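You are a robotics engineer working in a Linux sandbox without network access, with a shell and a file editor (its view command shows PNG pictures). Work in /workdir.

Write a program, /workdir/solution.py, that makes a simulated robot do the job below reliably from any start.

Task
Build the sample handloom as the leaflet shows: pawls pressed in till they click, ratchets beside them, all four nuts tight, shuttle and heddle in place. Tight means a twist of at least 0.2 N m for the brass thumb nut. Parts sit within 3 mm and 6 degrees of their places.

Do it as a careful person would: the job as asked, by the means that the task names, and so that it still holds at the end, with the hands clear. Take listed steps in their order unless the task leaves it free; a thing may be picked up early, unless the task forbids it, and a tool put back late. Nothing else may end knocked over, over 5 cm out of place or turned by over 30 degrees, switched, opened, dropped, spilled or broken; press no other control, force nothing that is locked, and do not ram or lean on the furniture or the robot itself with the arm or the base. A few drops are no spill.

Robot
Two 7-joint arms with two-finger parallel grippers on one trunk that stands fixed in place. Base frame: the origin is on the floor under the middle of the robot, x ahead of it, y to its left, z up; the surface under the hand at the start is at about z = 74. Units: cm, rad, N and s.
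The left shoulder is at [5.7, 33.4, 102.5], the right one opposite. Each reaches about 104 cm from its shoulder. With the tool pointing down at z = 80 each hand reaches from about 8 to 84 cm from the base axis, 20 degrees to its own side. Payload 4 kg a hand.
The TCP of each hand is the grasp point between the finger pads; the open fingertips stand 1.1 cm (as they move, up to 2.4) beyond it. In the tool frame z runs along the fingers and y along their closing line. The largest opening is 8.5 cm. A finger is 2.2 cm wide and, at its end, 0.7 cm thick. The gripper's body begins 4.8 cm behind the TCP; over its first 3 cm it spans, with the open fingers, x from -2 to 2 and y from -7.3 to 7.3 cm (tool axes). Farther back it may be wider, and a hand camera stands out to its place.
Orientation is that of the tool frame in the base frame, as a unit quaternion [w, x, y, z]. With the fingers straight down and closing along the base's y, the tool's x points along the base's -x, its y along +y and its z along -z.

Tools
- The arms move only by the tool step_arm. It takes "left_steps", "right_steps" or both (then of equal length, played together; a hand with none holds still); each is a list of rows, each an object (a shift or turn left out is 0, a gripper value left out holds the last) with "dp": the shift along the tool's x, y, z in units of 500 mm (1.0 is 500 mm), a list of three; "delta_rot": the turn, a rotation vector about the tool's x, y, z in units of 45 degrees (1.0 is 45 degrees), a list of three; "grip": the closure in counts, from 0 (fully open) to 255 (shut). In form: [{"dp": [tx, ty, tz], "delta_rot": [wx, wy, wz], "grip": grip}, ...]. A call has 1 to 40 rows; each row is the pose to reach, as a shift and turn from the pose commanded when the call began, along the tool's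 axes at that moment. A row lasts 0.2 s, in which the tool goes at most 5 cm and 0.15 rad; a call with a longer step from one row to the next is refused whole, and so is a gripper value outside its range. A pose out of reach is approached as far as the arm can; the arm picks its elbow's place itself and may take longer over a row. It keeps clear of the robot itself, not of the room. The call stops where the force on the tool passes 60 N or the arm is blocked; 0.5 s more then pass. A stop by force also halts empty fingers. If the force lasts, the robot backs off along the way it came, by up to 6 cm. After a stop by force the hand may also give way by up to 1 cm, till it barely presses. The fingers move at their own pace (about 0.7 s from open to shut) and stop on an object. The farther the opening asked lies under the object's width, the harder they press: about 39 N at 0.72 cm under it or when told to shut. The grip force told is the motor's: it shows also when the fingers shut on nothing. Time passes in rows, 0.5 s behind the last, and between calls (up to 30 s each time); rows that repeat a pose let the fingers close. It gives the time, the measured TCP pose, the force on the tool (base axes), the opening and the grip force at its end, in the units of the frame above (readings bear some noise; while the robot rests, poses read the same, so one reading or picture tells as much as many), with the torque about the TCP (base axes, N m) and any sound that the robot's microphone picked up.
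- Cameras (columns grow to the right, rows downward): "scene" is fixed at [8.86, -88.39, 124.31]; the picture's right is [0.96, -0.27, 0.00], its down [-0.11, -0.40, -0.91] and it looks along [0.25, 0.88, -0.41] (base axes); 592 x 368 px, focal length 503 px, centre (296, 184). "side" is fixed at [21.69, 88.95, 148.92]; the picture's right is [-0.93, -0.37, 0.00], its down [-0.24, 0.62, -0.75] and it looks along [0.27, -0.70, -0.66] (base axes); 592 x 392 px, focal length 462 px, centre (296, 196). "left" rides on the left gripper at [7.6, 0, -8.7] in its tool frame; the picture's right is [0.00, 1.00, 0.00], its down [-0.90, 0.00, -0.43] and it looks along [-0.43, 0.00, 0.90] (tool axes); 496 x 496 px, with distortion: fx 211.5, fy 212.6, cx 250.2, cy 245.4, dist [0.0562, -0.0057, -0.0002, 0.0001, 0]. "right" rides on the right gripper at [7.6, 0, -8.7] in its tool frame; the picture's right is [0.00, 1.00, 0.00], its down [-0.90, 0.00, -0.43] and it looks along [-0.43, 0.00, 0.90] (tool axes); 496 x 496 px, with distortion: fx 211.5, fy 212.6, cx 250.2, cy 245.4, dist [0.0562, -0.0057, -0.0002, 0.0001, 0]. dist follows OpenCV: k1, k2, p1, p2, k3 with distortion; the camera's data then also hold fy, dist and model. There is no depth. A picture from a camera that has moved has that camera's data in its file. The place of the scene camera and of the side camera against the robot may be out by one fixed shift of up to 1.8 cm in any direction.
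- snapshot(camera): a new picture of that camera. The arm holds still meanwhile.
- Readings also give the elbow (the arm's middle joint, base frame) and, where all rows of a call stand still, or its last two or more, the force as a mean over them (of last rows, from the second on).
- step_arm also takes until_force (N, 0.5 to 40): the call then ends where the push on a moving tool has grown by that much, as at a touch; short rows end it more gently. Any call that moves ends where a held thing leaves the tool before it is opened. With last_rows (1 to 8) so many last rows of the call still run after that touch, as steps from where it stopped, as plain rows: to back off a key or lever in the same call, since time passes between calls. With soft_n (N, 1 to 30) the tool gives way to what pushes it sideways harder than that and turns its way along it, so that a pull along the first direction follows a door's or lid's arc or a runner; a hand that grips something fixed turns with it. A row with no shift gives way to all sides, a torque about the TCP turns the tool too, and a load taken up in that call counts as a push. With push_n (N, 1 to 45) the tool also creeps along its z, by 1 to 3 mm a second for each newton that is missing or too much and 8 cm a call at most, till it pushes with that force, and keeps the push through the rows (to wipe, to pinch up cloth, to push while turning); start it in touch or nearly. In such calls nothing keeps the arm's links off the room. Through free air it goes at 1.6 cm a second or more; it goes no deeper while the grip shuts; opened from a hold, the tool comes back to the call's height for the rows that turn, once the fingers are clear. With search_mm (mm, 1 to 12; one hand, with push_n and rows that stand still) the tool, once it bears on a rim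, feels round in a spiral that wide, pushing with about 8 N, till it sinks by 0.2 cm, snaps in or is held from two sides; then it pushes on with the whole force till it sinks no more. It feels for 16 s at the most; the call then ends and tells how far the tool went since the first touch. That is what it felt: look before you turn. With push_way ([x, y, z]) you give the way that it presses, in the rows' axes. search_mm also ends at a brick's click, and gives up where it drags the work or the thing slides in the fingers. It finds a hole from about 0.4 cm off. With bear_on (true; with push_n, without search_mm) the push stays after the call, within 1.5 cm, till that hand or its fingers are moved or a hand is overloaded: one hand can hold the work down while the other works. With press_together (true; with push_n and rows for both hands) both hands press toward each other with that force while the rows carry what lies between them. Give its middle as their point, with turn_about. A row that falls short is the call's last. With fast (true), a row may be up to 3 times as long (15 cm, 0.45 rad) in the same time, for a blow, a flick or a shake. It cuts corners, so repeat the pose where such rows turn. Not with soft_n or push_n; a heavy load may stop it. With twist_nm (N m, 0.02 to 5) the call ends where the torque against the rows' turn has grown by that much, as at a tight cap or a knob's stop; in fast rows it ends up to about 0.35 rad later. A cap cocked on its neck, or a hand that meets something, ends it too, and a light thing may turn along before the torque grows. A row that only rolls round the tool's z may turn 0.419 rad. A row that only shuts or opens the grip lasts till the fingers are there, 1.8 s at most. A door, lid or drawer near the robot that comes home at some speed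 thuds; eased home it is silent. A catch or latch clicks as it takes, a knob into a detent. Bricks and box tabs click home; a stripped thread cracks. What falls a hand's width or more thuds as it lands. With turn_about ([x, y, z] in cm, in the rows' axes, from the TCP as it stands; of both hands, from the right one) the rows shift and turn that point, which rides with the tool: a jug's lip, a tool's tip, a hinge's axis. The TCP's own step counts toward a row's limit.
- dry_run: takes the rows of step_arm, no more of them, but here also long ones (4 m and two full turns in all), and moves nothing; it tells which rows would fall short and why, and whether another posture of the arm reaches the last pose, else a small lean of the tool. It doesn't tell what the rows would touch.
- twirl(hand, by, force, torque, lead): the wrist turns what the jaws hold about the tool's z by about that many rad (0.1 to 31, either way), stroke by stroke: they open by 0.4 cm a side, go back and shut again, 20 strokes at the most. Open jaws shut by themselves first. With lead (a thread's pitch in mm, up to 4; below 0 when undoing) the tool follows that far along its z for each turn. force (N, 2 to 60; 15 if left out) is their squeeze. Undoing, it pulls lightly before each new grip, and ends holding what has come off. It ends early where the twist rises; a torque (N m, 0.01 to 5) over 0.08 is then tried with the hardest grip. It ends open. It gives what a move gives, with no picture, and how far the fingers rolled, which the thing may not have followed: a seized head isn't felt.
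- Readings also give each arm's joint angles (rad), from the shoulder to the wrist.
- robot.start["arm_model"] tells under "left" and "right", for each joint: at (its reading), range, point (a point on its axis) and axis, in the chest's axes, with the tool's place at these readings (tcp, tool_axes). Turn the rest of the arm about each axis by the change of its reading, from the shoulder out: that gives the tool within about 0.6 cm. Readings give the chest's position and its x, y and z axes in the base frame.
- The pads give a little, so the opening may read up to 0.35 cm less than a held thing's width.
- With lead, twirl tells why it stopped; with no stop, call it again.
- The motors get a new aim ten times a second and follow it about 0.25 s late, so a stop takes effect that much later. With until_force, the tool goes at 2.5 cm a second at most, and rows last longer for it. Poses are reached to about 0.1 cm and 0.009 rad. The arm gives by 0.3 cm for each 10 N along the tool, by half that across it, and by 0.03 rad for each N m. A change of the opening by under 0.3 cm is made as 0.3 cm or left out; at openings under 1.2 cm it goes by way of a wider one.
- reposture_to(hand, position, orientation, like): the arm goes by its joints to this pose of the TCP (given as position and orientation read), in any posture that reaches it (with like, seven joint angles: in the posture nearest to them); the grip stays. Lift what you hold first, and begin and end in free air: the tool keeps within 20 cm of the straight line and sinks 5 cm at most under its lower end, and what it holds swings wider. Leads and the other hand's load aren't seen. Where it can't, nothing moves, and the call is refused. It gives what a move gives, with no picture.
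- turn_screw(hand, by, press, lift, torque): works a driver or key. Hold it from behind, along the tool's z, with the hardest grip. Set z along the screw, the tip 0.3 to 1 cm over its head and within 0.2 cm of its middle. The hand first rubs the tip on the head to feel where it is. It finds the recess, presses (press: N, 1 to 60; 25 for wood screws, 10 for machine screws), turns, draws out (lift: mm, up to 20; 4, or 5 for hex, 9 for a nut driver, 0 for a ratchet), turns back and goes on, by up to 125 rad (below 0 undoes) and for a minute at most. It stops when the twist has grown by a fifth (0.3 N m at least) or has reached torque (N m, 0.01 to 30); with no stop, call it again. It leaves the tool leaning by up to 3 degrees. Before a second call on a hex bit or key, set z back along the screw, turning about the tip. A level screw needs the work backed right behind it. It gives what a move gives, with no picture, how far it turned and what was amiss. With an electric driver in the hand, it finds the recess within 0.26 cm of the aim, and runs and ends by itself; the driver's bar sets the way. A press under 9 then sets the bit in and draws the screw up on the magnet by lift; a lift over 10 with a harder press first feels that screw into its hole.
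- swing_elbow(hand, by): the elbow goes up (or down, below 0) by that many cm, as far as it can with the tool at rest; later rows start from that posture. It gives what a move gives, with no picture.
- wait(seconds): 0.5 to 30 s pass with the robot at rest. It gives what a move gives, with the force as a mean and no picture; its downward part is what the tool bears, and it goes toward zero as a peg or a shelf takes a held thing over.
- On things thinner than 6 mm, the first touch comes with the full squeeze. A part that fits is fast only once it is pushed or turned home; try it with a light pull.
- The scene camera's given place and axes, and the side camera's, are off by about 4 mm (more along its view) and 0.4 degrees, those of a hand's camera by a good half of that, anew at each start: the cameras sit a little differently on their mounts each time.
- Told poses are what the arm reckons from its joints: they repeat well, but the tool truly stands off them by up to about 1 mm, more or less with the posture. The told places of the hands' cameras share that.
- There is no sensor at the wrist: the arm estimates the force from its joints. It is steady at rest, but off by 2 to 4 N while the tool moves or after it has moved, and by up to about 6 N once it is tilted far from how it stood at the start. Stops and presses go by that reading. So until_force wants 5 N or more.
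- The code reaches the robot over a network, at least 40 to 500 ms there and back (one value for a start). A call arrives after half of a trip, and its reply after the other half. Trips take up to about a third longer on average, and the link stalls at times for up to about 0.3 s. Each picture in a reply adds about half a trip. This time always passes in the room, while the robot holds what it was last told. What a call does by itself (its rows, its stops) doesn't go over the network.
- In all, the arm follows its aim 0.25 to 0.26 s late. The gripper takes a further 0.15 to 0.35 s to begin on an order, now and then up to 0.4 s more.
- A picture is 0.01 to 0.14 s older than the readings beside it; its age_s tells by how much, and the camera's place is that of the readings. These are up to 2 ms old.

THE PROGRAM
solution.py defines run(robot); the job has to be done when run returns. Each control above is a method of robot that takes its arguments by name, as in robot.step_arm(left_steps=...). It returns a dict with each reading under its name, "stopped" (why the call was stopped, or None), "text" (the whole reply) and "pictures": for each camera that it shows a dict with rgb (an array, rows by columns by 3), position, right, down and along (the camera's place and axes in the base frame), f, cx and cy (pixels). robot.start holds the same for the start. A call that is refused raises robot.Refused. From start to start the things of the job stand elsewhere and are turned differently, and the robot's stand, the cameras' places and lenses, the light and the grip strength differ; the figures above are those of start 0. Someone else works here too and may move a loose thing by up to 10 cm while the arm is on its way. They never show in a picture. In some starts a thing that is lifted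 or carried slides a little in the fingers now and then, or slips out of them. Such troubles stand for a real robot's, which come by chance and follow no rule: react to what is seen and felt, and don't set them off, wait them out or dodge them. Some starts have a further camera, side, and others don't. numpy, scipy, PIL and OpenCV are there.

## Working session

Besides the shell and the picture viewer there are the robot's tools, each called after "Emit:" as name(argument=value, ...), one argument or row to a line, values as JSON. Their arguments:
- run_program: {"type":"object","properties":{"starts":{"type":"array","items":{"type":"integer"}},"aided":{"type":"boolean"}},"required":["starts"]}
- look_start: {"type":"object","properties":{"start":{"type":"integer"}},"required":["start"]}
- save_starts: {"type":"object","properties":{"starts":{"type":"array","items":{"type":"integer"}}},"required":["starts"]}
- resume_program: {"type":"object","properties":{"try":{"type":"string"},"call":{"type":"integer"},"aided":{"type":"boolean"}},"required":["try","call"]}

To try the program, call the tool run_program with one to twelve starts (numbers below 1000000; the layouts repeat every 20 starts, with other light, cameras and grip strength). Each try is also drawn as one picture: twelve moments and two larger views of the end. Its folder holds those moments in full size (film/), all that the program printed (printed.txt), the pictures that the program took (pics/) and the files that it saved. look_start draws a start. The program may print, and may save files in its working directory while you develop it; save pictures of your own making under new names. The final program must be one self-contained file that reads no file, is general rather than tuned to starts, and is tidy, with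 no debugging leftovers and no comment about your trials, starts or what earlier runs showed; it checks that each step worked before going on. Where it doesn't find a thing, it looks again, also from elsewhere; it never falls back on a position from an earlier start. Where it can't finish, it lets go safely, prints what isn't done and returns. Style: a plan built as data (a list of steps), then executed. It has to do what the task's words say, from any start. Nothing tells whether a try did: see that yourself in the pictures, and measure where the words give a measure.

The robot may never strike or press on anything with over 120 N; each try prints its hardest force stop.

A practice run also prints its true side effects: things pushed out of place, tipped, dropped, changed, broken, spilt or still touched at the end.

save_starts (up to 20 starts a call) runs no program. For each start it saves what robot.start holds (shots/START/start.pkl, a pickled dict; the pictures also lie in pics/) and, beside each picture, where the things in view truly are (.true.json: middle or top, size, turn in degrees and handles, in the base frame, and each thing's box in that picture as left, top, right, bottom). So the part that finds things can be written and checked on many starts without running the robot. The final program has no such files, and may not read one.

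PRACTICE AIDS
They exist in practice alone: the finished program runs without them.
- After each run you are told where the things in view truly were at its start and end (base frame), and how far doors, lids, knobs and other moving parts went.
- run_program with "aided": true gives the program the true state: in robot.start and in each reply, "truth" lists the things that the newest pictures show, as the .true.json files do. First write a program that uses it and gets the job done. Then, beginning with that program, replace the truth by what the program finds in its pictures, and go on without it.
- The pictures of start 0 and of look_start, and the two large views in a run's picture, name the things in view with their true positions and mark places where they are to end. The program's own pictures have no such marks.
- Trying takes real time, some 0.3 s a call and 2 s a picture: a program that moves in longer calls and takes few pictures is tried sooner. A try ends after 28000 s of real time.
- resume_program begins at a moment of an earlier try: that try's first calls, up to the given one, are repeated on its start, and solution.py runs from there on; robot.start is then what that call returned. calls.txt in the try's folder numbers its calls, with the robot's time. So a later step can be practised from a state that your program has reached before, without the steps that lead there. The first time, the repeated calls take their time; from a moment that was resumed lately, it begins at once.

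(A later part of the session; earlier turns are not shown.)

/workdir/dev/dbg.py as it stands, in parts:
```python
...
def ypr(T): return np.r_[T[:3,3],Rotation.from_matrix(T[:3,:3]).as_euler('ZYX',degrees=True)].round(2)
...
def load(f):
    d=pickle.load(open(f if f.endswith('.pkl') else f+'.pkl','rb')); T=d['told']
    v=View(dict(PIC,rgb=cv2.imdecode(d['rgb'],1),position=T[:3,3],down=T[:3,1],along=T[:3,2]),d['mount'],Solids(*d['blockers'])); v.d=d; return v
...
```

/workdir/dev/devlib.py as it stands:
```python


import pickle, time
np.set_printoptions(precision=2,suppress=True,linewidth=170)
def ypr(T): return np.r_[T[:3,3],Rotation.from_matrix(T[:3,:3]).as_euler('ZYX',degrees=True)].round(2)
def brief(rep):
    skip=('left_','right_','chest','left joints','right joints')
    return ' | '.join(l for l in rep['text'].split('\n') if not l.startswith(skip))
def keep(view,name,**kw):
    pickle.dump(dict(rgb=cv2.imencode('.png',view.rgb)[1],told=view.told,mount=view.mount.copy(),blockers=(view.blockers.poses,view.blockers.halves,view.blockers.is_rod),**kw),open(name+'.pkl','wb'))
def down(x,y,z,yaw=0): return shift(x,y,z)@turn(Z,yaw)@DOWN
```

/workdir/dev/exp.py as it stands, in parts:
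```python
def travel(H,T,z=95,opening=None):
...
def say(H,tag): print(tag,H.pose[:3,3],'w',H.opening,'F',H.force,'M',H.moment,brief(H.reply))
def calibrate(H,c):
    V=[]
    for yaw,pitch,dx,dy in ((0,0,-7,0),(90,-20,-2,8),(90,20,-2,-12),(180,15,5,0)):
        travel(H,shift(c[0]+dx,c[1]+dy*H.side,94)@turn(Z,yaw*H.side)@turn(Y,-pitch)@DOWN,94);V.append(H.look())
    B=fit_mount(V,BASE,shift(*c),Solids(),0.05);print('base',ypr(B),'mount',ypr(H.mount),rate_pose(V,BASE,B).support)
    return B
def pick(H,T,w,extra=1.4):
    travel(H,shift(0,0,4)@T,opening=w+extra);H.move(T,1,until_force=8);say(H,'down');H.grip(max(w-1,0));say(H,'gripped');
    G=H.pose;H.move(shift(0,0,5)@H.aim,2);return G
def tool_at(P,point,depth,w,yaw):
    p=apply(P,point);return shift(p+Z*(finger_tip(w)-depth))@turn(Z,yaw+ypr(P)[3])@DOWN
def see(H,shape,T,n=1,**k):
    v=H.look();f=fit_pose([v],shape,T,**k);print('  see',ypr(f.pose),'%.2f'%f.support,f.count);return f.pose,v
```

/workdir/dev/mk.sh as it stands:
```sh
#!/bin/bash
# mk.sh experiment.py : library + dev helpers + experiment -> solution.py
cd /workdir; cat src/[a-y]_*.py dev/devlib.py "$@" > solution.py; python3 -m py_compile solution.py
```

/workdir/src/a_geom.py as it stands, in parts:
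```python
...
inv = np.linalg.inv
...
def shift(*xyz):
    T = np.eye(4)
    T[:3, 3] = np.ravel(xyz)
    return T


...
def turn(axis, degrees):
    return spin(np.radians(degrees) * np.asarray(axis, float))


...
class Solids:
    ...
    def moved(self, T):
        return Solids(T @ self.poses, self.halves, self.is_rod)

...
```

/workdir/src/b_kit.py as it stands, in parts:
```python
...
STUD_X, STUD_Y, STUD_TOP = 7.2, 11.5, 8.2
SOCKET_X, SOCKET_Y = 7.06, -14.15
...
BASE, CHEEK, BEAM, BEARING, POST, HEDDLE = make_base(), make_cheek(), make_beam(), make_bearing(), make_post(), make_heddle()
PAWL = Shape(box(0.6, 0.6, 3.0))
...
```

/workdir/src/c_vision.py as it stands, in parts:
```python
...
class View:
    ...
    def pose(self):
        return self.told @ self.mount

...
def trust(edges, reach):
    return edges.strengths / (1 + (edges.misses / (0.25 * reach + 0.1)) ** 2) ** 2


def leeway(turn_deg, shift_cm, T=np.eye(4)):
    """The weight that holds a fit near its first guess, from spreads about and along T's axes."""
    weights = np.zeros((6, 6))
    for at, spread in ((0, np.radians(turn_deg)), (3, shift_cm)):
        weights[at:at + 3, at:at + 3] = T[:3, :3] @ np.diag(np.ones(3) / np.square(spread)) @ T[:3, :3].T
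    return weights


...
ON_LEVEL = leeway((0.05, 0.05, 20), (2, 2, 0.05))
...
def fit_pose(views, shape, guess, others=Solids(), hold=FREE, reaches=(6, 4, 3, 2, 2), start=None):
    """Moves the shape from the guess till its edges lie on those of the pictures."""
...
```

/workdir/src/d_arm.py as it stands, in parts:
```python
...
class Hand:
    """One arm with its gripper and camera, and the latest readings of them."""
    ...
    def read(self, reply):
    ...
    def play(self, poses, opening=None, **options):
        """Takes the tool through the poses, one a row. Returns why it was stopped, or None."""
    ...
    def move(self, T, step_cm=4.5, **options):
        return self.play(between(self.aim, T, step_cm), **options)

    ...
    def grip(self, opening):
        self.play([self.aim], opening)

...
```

View /workdir/v/a.png

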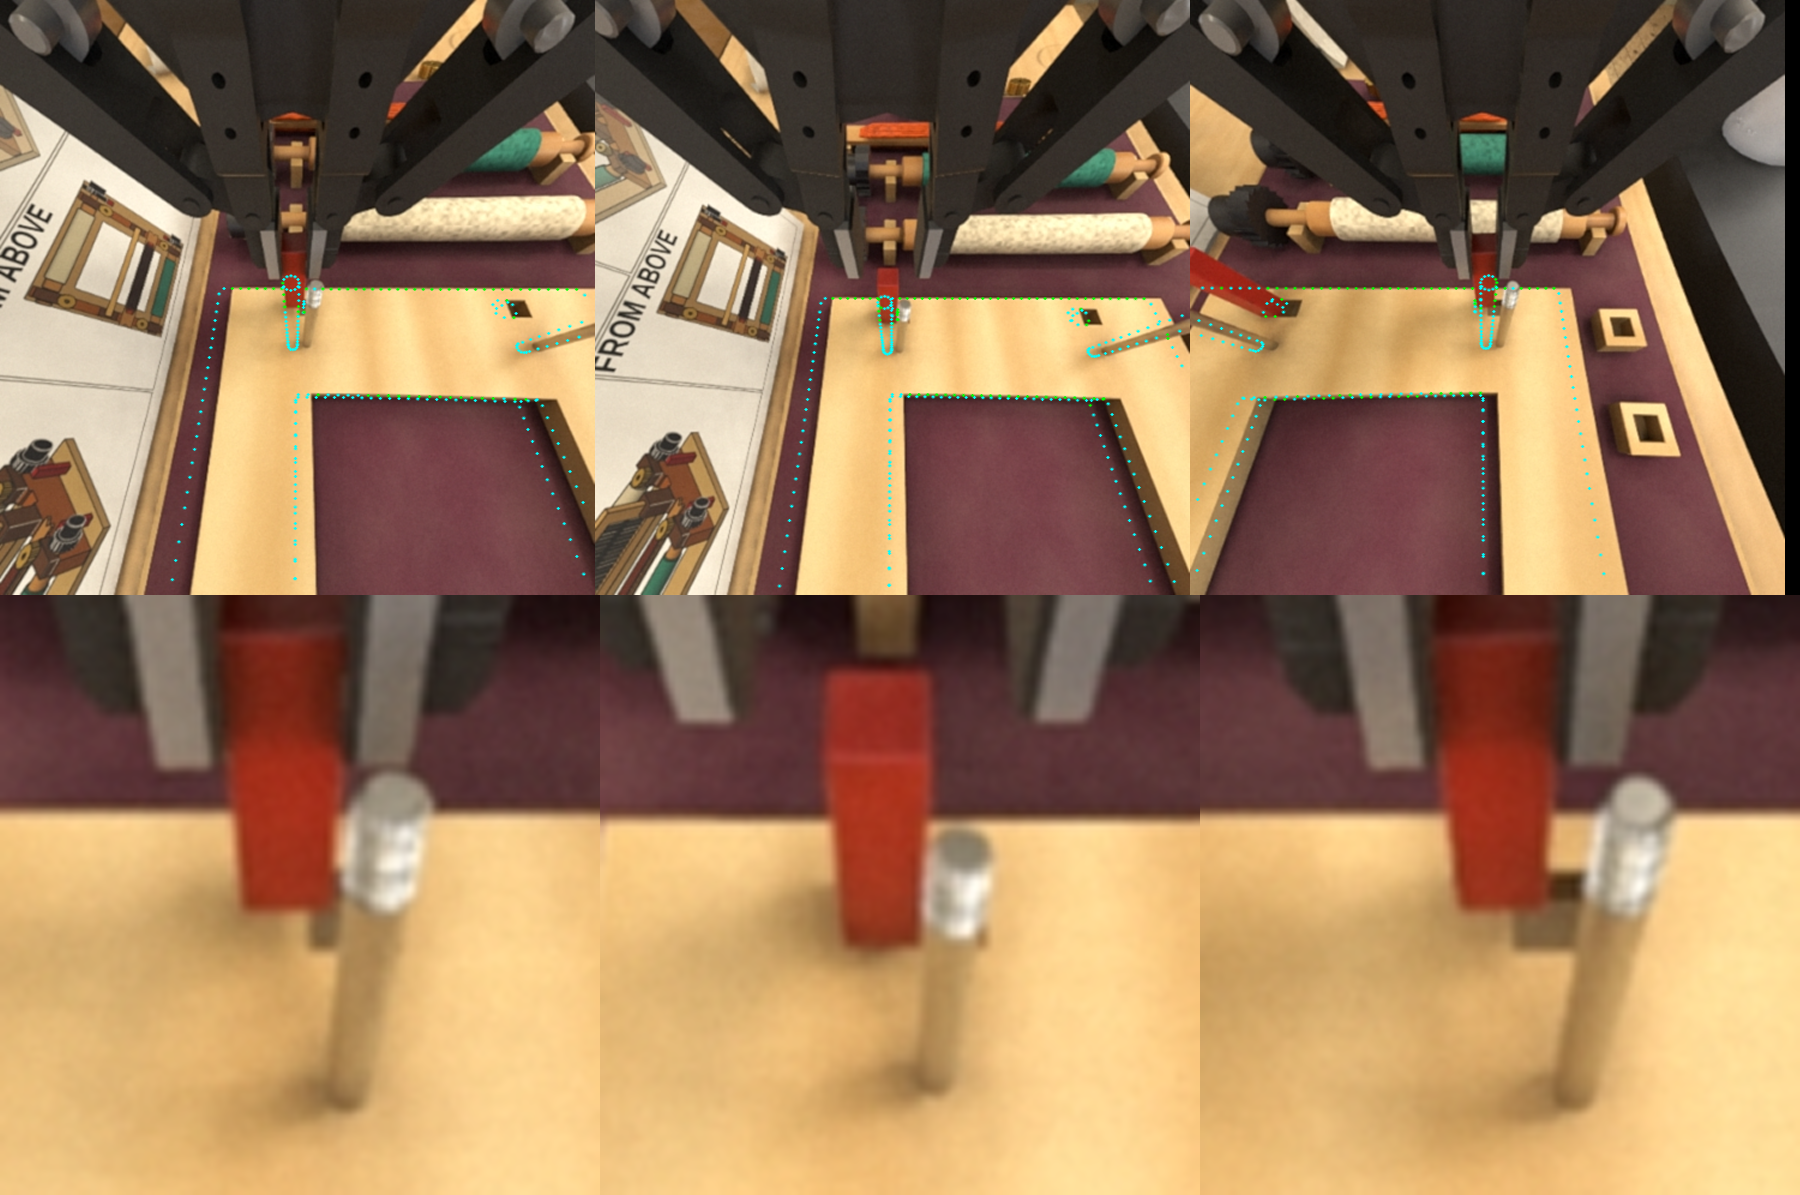

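```bash
cd /workdir
python3 - <<'E'
s=open('src/c_vision.py').read()
s=s.replace("(0.25 * reach + 0.1)) ** 2) ** 2","(0.1 * reach ** 2 + 0.3)) ** 2) ** 2")
open('src/c_vision.py','w').write(s)
import sys; sys.path.insert(0,'dev')
from dbg import *
V=[load('runs/007_start7/'+n) for n in ('pawl1','pawlin1','pawl-1')]
B=shift(43.97,2.35,76.42)@turn(Z,0.46)
for v in V:
    f=fit_pose([v],BASE,B,hold=ON_LEVEL,reaches=(12,10,8,6,4,2,2));print(ypr(f.pose),f.support)
E
cat > dev/e5.py <<'E'
def drop(H,goal,G,gap0=0.4,depth=1.0,search=True,n=10):
    H.move(shift(0,0,gap0)@goal@inv(G));print('  aim err',(H.pose@G)[:3,3]-goal[:3,3]);H.move(shift(0,0,-depth-gap0)@goal@inv(G),0.3,until_force=6);say(H,'touch');print('  rel',ypr(inv(goal)@H.pose@G))
def run(robot):
    L,R=Hand(robot,'left'),Hand(robot,'right')
    travel(L,down(30,58,105,60),105)
    B=calibrate(R,(44.5,2.3,76.4))
    for P,sx in ((shift(27.5,-4.5,78),1),(shift(27.5,-10.5,78),-1)):
        T=tool_at(P,(0,0,3),1.8,1.2,-90)
        travel(R,shift(0,0,6)@T,opening=3);P,v=see(R,PAWL,P,hold=leeway(0.05,(1,1,0.05)))
        T=tool_at(P,(0,0,3),1.8,1.2,-90)
        G=inv(pick(R,T,1.2))@P
        goal=B@shift(sx*SOCKET_X,SOCKET_Y,3.0)
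        travel(R,shift(0,0,1)@goal@inv(G),92)
        B,v=see(R,BASE,B,hold=ON_LEVEL);keep(v,f'pawl{sx}');goal=B@shift(sx*SOCKET_X,SOCKET_Y,3.0)
        P=fit_pose([v],PAWL,R.pose@G,hold=leeway((2,0.1,0.1),(0.02,0.3,0.05))).pose;print('in hand',ypr(P),ypr(R.pose@G),'goal',ypr(goal))
        G=inv(R.pose)@P
        if sx<0: goal=shift(0.15,0.15,0)@goal
        drop(R,goal,G,depth=2)
        if sx<0:
            R.play([R.aim]*3,push_n=10,search_mm=4);say(R,'search');print(ypr(inv(goal)@R.pose@G))
        for n in (10,20,30,40):
            R.play([R.aim]*6,push_n=n);say(R,f'push {n}');print(ypr(inv(goal)@R.pose@G))
        R.grip(2.6);say(R,'open');R.move(shift(0,0,5)@R.aim);P,v=see(R,PAWL,shift(0,0,-1.4)@goal,hold=leeway(0.5,(0.1,0.1,1)),others=BASE.solids.moved(B));keep(v,f'pawlin{sx}')
        B,v=see(R,BASE,B,hold=ON_LEVEL)
    travel(R,down(30,-58,105,-60),105)
    B=calibrate(L,(44.5,2.3,76.4))
    for P,sy in ((shift(44.5,20,77.3),-1),(shift(44.5,25.2,77.3),1)):
        T=tool_at(P,(0,0,2.5),1.3,2,0)
        travel(L,shift(0,0,8)@T,opening=2.9);P,v=see(L,CHEEK,P,hold=ON_LEVEL)
        T=tool_at(P,(0,0,2.5),1.3,2,0)
        G=inv(pick(L,T,2,0.9))@P
        goal=B@shift(0,sy*STUD_Y,2.5+STUD_TOP)
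        travel(L,shift(0,0,1)@goal@inv(G),93)
        B,v=see(L,BASE,B,hold=ON_LEVEL,others=CHEEK.solids.moved(L.pose@G));keep(v,f'cheek{sy}');goal=B@shift(0,sy*STUD_Y,2.5+STUD_TOP)
        P=fit_pose([v],CHEEK,L.pose@G,hold=leeway((1,2,1),(0.3,0.05,0.1))).pose;print('in hand',ypr(P),ypr(L.pose@G),'goal',ypr(goal))
        G=inv(L.pose)@P
        if sy>0: goal=shift(0.2,0.1,0)@goal
        drop(L,goal,G,depth=1.5)
        if L.reply['stopped']:
            L.play([L.aim]*3,push_n=8,search_mm=4);say(L,'search');print(ypr(inv(goal)@L.pose@G))
        L.move(shift(0,0,-9)@L.aim,0.5,until_force=8);say(L,'down');print(ypr(inv(goal)@L.pose@G))
        L.grip(3.4);L.move(shift(0,0,6)@L.aim);P,v=see(L,CHEEK,B@shift(0,sy*STUD_Y,2.5),hold=leeway(1,0.3));B,v=see(L,BASE,B,hold=ON_LEVEL)
    travel(L,down(30,58,105,60),105)
E
dev/mk.sh dev/exp.py dev/e5.py; sed -i 's/    print(.travel.,H.name.*/    if st or abs(qe-H.joints).max()>0.15: print("travel",H.name,"plan",q,"pred",qe,"got",H.joints,st or "")/' dev/exp.py; dev/mk.sh dev/exp.py dev/e5.py
```

```text
[43.6   2.27 76.36  0.42 -0.01 -0.01] 0.37418390491128856
[43.54  2.3  76.36  0.29 -0.   -0.  ] 0.40428036846690146
[43.75  2.32 76.41  0.02 -0.   -0.  ] 0.3977767605122375
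```

Emit:
run_program(
  starts=[7],
)

```text
start 7: the program ran to its end; ended at 199 s after 88 calls; force stops 0; side effects: none; picture: runs/008_start7/film.png
truly, at the start (base frame, cm): loom cheek middle [44.5, 20.0, 77.3], turned -90.0 degrees; heddle block middle [54.5, 36.0, 77.7], turned 90.0 degrees; loom cheek middle [44.5, 25.2, 77.3], turned -90.0 degrees; heddle block middle [63.1, 33.9, 76.7], turned 128.0 degrees; warp beam middle [41.2, -18.9, 77.2], turned -90.0 degrees; cloth beam middle [41.2, -26.6, 77.2], turned -90.0 degrees; bearing block middle [39.2, 36.2, 75.5], turned 1.0 degrees; bearing block middle [32.3, 44.0, 75.5], turned 38.0 degrees; bearing block middle [45.5, 36.0, 75.5], turned -90.0 degrees; bearing block middle [25.9, 41.7, 75.5], turned -28.0 degrees; rigid heddle middle [44.5, 30.5, 79.2], turned 0.0 degrees; orange stick shuttle middle [44.5, -33.5, 76.2], turned 0.0 degrees; ratchet pawl middle [27.5, -4.5, 78.0], turned -90.0 degrees; ratchet pawl middle [27.5, -10.5, 78.0], turned -90.0 degrees; brass thumb nut middle [33.4, -38.5, 75.6], turned -180.0 degrees; brass thumb nut middle [34.5, -44.5, 74.9], turned 76.0 degrees
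truly, at the end (base frame, cm): loom cheek middle [44.5, -9.1, 78.9], turned -90.0 degrees; heddle block middle [54.5, 36.0, 77.7], turned 90.0 degrees; loom cheek middle [44.4, 13.8, 78.9], turned -90.0 degrees; heddle block middle [63.1, 33.9, 76.7], turned 128.0 degrees; warp beam middle [41.2, -18.9, 77.2], turned -90.0 degrees; cloth beam middle [41.2, -26.6, 77.2], turned -90.0 degrees; bearing block middle [39.2, 36.2, 75.5], turned 1.0 degrees; bearing block middle [32.3, 44.0, 75.5], turned 38.0 degrees; bearing block middle [45.5, 36.0, 75.5], turned -90.0 degrees; bearing block middle [25.9, 41.7, 75.5], turned -28.0 degrees; rigid heddle middle [44.5, 30.5, 79.2], turned 0.0 degrees; orange stick shuttle middle [44.5, -33.5, 76.2], turned 0.0 degrees; ratchet pawl middle [51.5, -11.7, 78.3], turned -90.0 degrees; ratchet pawl middle [37.4, -11.8, 78.3], turned -90.0 degrees; brass thumb nut middle [33.4, -38.5, 75.6], turned -180.0 degrees; brass thumb nut middle [34.5, -44.5, 74.9], turned 76.0 degrees

gripped [44.34 20.01 81.06] w 1.98 F [-1.8  0.3  1.3] M [-0.33 -0.23  0.  ] time_s: 130.6
  see [44.38  2.4  76.5  -0.28  0.01 -0.01] 0.85 321
in hand [44.08 -9.2  88.37 -0.51 -0.29 -0.12] [44.1  -9.21 88.28 -0.54 -0.35 -0.11] goal [44.33 -9.1  87.21 -0.28  0.01 -0.01]
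  aim err [-0.27 -0.05  0.53]
touch [44.01 -9.27 90.57] w 1.98 F [-1.2  1.6  1. ] M [-0.29 -0.08 -0.01] time_s: 139.9 | stopped in row 5 (left hand): the force on the tool changed by as much as was asked; the commanded pose now lies on the row's line, as far along as the tool got
  rel [-0.22 -0.09 -0.28 -0.12 -0.19 -0.11]
search [44.29 -9.2  82.69] w 1.98 F [-3.   1.3  4.5] M [-0.31 -0.09 -0.07] time_s: 151.0 | the left tool went since the first touch: [0.28, 0.09, -7.89]
[ 0.14  0.03 -8.16  0.22 -1.45  0.58]
down [44.28 -9.2  82.69] w 1.98 F [-3.5  1.2  3.4] M [-0.38 -0.12 -0.14] time_s: 152.4 | stopped in row 3 (left hand): the force on the tool changed by as much as was asked; the commanded pose now lies on the row's line, as far along as the tool got
[ 0.13  0.03 -8.16  0.22 -1.45  0.58]
  see [44.41 -9.05 78.98 -0.26  0.02 -0.18] 0.82 210
  see [44.41  2.41 76.49 -0.28  0.   -0.01] 0.70 360
  see [44.43 25.29 77.32 -0.11 -0.   -0.  ] 0.90 210
down [44.56 25.31 80.77] w 2.88 F [-2.8  0.9  1.2] M [-0.18 -0.37 -0.07] time_s: 166.3
gripped [44.58 25.32 80.8 ] w 1.98 F [-2.7  0.9  1.4] M [-0.18 -0.35 -0.03] time_s: 167.8
  see [44.35  2.41 76.51 -0.18  0.   -0.01] 0.63 291
in hand [44.61 14.05 88.1  -0.64 -0.12 -1.62] [44.61 13.95 88.04 -0.57  0.11 -0.23] goal [44.39 13.91 87.21 -0.18  0.   -0.01]
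  aim err [0.13 0.02 0.19]
touch [44.85 13.9  90.3 ] w 1.98 F [-0.9  1.   1.8] M [-0.27  0.12 -0.11] time_s: 175.3 | stopped in row 5 (left hand): the force on the tool changed by as much as was asked; the commanded pose now lies on the row's line, as far along as the tool got
  rel [ 0.1   0.02 -0.33 -0.35 -0.12 -0.35]
search [44.48 13.8  82.36] w 1.98 F [-0.9 -0.1  3.6] M [-0.06  0.11  0.07] time_s: 187.6 | the left tool went since the first touch: [-0.38, -0.11, -7.91]
[-0.35 -0.11 -8.27 -0.11  1.25 -0.92]
down [44.48 13.82 82.36] w 1.98 F [-1.8 -0.4  1.3] M [-0.07 -0.26 -0.02] time_s: 189.0 | stopped in row 2 (left hand): the force on the tool changed by as much as was asked; the commanded pose now lies on the row's line, as far along as the tool got
[-0.35 -0.09 -8.27 -0.23  1.25 -0.93]
  see [44.26 13.92 78.97 -0.47 -0.03 -0.16] 0.83 210
  see [44.29  2.42 76.54 -0.02  0.01  0.  ] 0.62 349
```

```bash
cd /workdir && ls && wc -l src/* dev/*.py && cat runs/008_start7/printed.txt | head -120
```

```text
__pycache__
dev
pics
runs
shots
solution.py
src
start0
tab.py
v
  231 src/a_geom.py
   80 src/b_kit.py
  161 src/c_vision.py
  164 src/d_arm.py
   34 dev/ba.py
   58 dev/dbg.py
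   11 dev/devlib.py
   13 dev/e1.py
   17 dev/e2.py
   24 dev/e3.py
   31 dev/e4.py
   43 dev/e5.py
   23 dev/exp.py
   14 dev/leafm.py
   61 dev/lib0.py
   17 dev/m1.py
   13 dev/mont.py
   13 dev/ortho.py
 1008 total
base [44.68  2.33 76.44  0.19  0.01  0.03] mount [-0.06  0.13  0.27  0.06  0.1  -0.02] 0.7941319025690176
  see [27.62 -4.48 78.    0.    0.    0.  ] 0.68 51
down [27.54 -4.53 81.64] w 2.59 F [-0.3  0.6  0.5] M [-0.05 -0.16  0.07] time_s: 30.9
gripped [27.54 -4.53 81.66] w 1.22 F [-0.2  0.7  0.5] M [-0.06 -0.17  0.07] time_s: 32.7
  see [44.63  2.29 76.42  0.25 -0.03  0.04] 0.73 247
in hand [ 51.79 -11.87  80.46   0.33  -0.15  -0.73] [ 51.8  -11.77  80.46   0.32  -0.16   0.  ] goal [ 51.75 -11.83  79.42   0.25  -0.03   0.04]
  aim err [-0.12 -0.02  0.42]
touch [ 51.61 -11.85  82.97] w 1.22 F [-2.  -1.1  0. ] M [ 0.18 -0.36  0.08] time_s: 41.2 | stopped in row 4 (right hand): the force on the tool changed by as much as was asked; the commanded pose now lies on the row's line, as far along as the tool got
  rel [-0.08 -0.05 -0.11  0.08  0.2  -0.44]
push 10 [ 51.68 -11.87  82.07] w 1.22 F [-3.1 -2.1 10.8] M [-0.09 -0.15  0.08] time_s: 43.4
[-0.01 -0.07 -1.01  0.08  0.2  -0.44]
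push 20 [ 51.69 -11.87  82.06] w 1.22 F [-3.7 -3.9 20.2] M [-0.18 -0.12  0.04] time_s: 45.5
[ 0.01 -0.06 -1.02  0.08  0.12 -0.36]
push 30 [ 51.67 -11.86  81.97] w 1.22 F [-9.5 -4.9 31.4] M [-0.26 -0.05  0.04] time_s: 47.7 | heard: snap
[-0.01 -0.04 -1.11  0.08  0.12 -0.2 ]
push 40 [ 51.66 -11.7   80.94] w 1.22 F [-6.  -2.6 27.2] M [-0.14  0.04  0.06] time_s: 49.8
[-0.01  0.13 -2.14  0.08 -0.05 -0.04]
open [ 51.71 -11.67  80.94] w 2.59 F [-0.7  1.1  0.4] M [-0.11 -0.18 -0.02] time_s: 51.7
  see [ 51.75 -11.85  78.25   0.2   -0.14   0.06] 0.80 29
  see [44.65  2.31 76.45  0.25 -0.05  0.03] 0.73 263
  see [ 27.66 -10.49  78.    -0.    -0.     0.  ] 0.69 51
down [ 27.63 -10.49  81.71] w 2.59 F [-0.3 -0.8  0.7] M [ 0.1  -0.07  0.  ] time_s: 63.5
gripped [ 27.67 -10.46  81.75] w 1.22 F [-0.3 -0.4  0.9] M [ 0.04 -0.06  0.  ] time_s: 65.1
  see [44.64  2.38 76.44  0.14 -0.03  0.04] 0.70 252
in hand [ 37.71 -11.83  80.49   0.16   0.17   0.26] [ 37.71 -11.88  80.49   0.16   0.16   0.16] goal [ 37.62 -11.79  79.43   0.14  -0.03   0.04]
  aim err [0.04 0.08 0.43]
touch [ 37.8  -11.56  83.13] w 1.22 F [-1.1 -0.7  0. ] M [ 0.09 -0.31  0.11] time_s: 72.5 | stopped in row 4 (right hand): the force on the tool changed by as much as was asked; the commanded pose now lies on the row's line, as far along as the tool got
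  rel [ 0.01  0.11 -0.05  0.03  0.19  0.23]
search [ 37.37 -11.68  82.13] w 1.22 F [-1.2 -0.2  1.4] M [ 0.03 -0.25 -0.04] time_s: 79.6 | the right tool went since the first touch: [-0.45, -0.09, -1.0] | stopped in row 3 (right hand): it sank and bears again, or is held from two sides; the commanded pose is now the measured one
[-0.39 -0.06 -1.05  0.19 -0.21 -0.51]
push 10 [ 37.42 -11.66  82.12] w 1.22 F [-2.4 -1.3 10.3] M [-0.01 -0.22 -0.05] time_s: 81.7
[-0.34 -0.05 -1.06  0.19 -0.21 -0.67]
push 20 [ 37.46 -11.63  82.09] w 1.22 F [-3.4 -2.3 22.2] M [-0.08 -0.17 -0.09] time_s: 83.9
[-0.3  -0.01 -1.09  0.03 -0.29 -0.59]
push 30 [ 37.46 -11.65  82.01] w 1.22 F [-6.7 -4.7 29.9] M [ 0.07 -0.21 -0.02] time_s: 86.1 | heard: snap
[-0.29 -0.03 -1.17  0.03 -0.37 -0.51]
push 40 [ 37.44 -11.62  81.24] w 1.22 F [-5.7 -3.6 36.7] M [0.03 0.04 0.01] time_s: 88.2
[-0.31  0.01 -1.94  0.11 -0.46 -0.42]
open [ 37.52 -11.58  81.19] w 2.59 F [-0.7  0.5  0.2] M [ 0.01 -0.2   0.03] time_s: 90.3
  see [ 37.56 -11.7   78.36   0.16  -0.16   0.07] 0.71 41
  see [44.62  2.37 76.43 -0.02 -0.01  0.04] 0.67 248
base [44.38  2.38 76.51 -0.22  0.01 -0.  ] mount [-0.   -0.04 -0.17 -0.02 -0.07 -0.01] 0.7964466268778277
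  see [44.43 20.1  77.33 -0.08 -0.01  0.  ] 0.91 210
down [44.34 20.01 81.03] w 2.88 F [-1.6  0.5  0.6] M [-0.37 -0.22  0.03] time_s: 129.2
gripped [44.34 20.01 81.06] w 1.98 F [-1.8  0.3  1.3] M [-0.33 -0.23  0.  ] time_s: 130.6
  see [44.38  2.4  76.5  -0.28  0.01 -0.01] 0.85 321
in hand [44.08 -9.2  88.37 -0.51 -0.29 -0.12] [44.1  -9.21 88.28 -0.54 -0.35 -0.11] goal [44.33 -9.1  87.21 -0.28  0.01 -0.01]
  aim err [-0.27 -0.05  0.53]
touch [44.01 -9.27 90.57] w 1.98 F [-1.2  1.6  1. ] M [-0.29 -0.08 -0.01] time_s: 139.9 | stopped in row 5 (left hand): the force on the tool changed by as much as was asked; the commanded pose now lies on the row's line, as far along as the tool got
  rel [-0.22 -0.09 -0.28 -0.12 -0.19 -0.11]
search [44.29 -9.2  82.69] w 1.98 F [-3.   1.3  4.5] M [-0.31 -0.09 -0.07] time_s: 151.0 | the left tool went since the first touch: [0.28, 0.09, -7.89]
[ 0.14  0.03 -8.16  0.22 -1.45  0.58]
down [44.28 -9.2  82.69] w 1.98 F [-3.5  1.2  3.4] M [-0.38 -0.12 -0.14] time_s: 152.4 | stopped in row 3 (left hand): the force on the tool changed by as much as was asked; the commanded pose now lies on the row's line, as far along as the tool got
[ 0.13  0.03 -8.16  0.22 -1.45  0.58]
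  see [44.41 -9.05 78.98 -0.26  0.02 -0.18] 0.82 210
  see [44.41  2.41 76.49 -0.28  0.   -0.01] 0.70 360
  see [44.43 25.29 77.32 -0.11 -0.   -0.  ] 0.90 210
down [44.56 25.31 80.77] w 2.88 F [-2.8  0.9  1.2] M [-0.18 -0.37 -0.07] time_s: 166.3
gripped [44.58 25.32 80.8 ] w 1.98 F [-2.7  0.9  1.4] M [-0.18 -0.35 -0.03] time_s: 167.8
  see [44.35  2.41 76.51 -0.18  0.   -0.01] 0.63 291
in hand [44.61 14.05 88.1  -0.64 -0.12 -1.62] [44.61 13.95 88.04 -0.57  0.11 -0.23] goal [44.39 13.91 87.21 -0.18  0.   -0.01]
  aim err [0.13 0.02 0.19]
touch [44.85 13.9  90.3 ] w 1.98 F [-0.9  1.   1.8] M [-0.27  0.12 -0.11] time_s: 175.3 | stopped in row 5 (left hand): the force on the tool changed by as much as was asked; the commanded pose now lies on the row's line, as far along as the tool got
  rel [ 0.1   0.02 -0.33 -0.35 -0.12 -0.35]
search [44.48 13.8  82.36] w 1.98 F [-0.9 -0.1  3.6] M [-0.06  0.11  0.07] time_s: 187.6 | the left tool went since the first touch: [-0.38, -0.11, -7.91]
[-0.35 -0.11 -8.27 -0.11  1.25 -0.92]
down [44.48 13.82 82.36] w 1.98 F [-1.8 -0.4  1.3] M [-0.07 -0.26 -0.02] time_s: 189.0 | stopped in row 2 (left hand): the force on the tool changed by as much as was asked; the commanded pose now lies on the row's line, as far along as the tool got
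[-0.35 -0.09 -8.27 -0.23  1.25 -0.93]
  see [44.26 13.92 78.97 -0.47 -0.03 -0.16] 0.83 210
  see [44.29  2.42 76.54 -0.02  0.01  0.  ] 0.62 349
```

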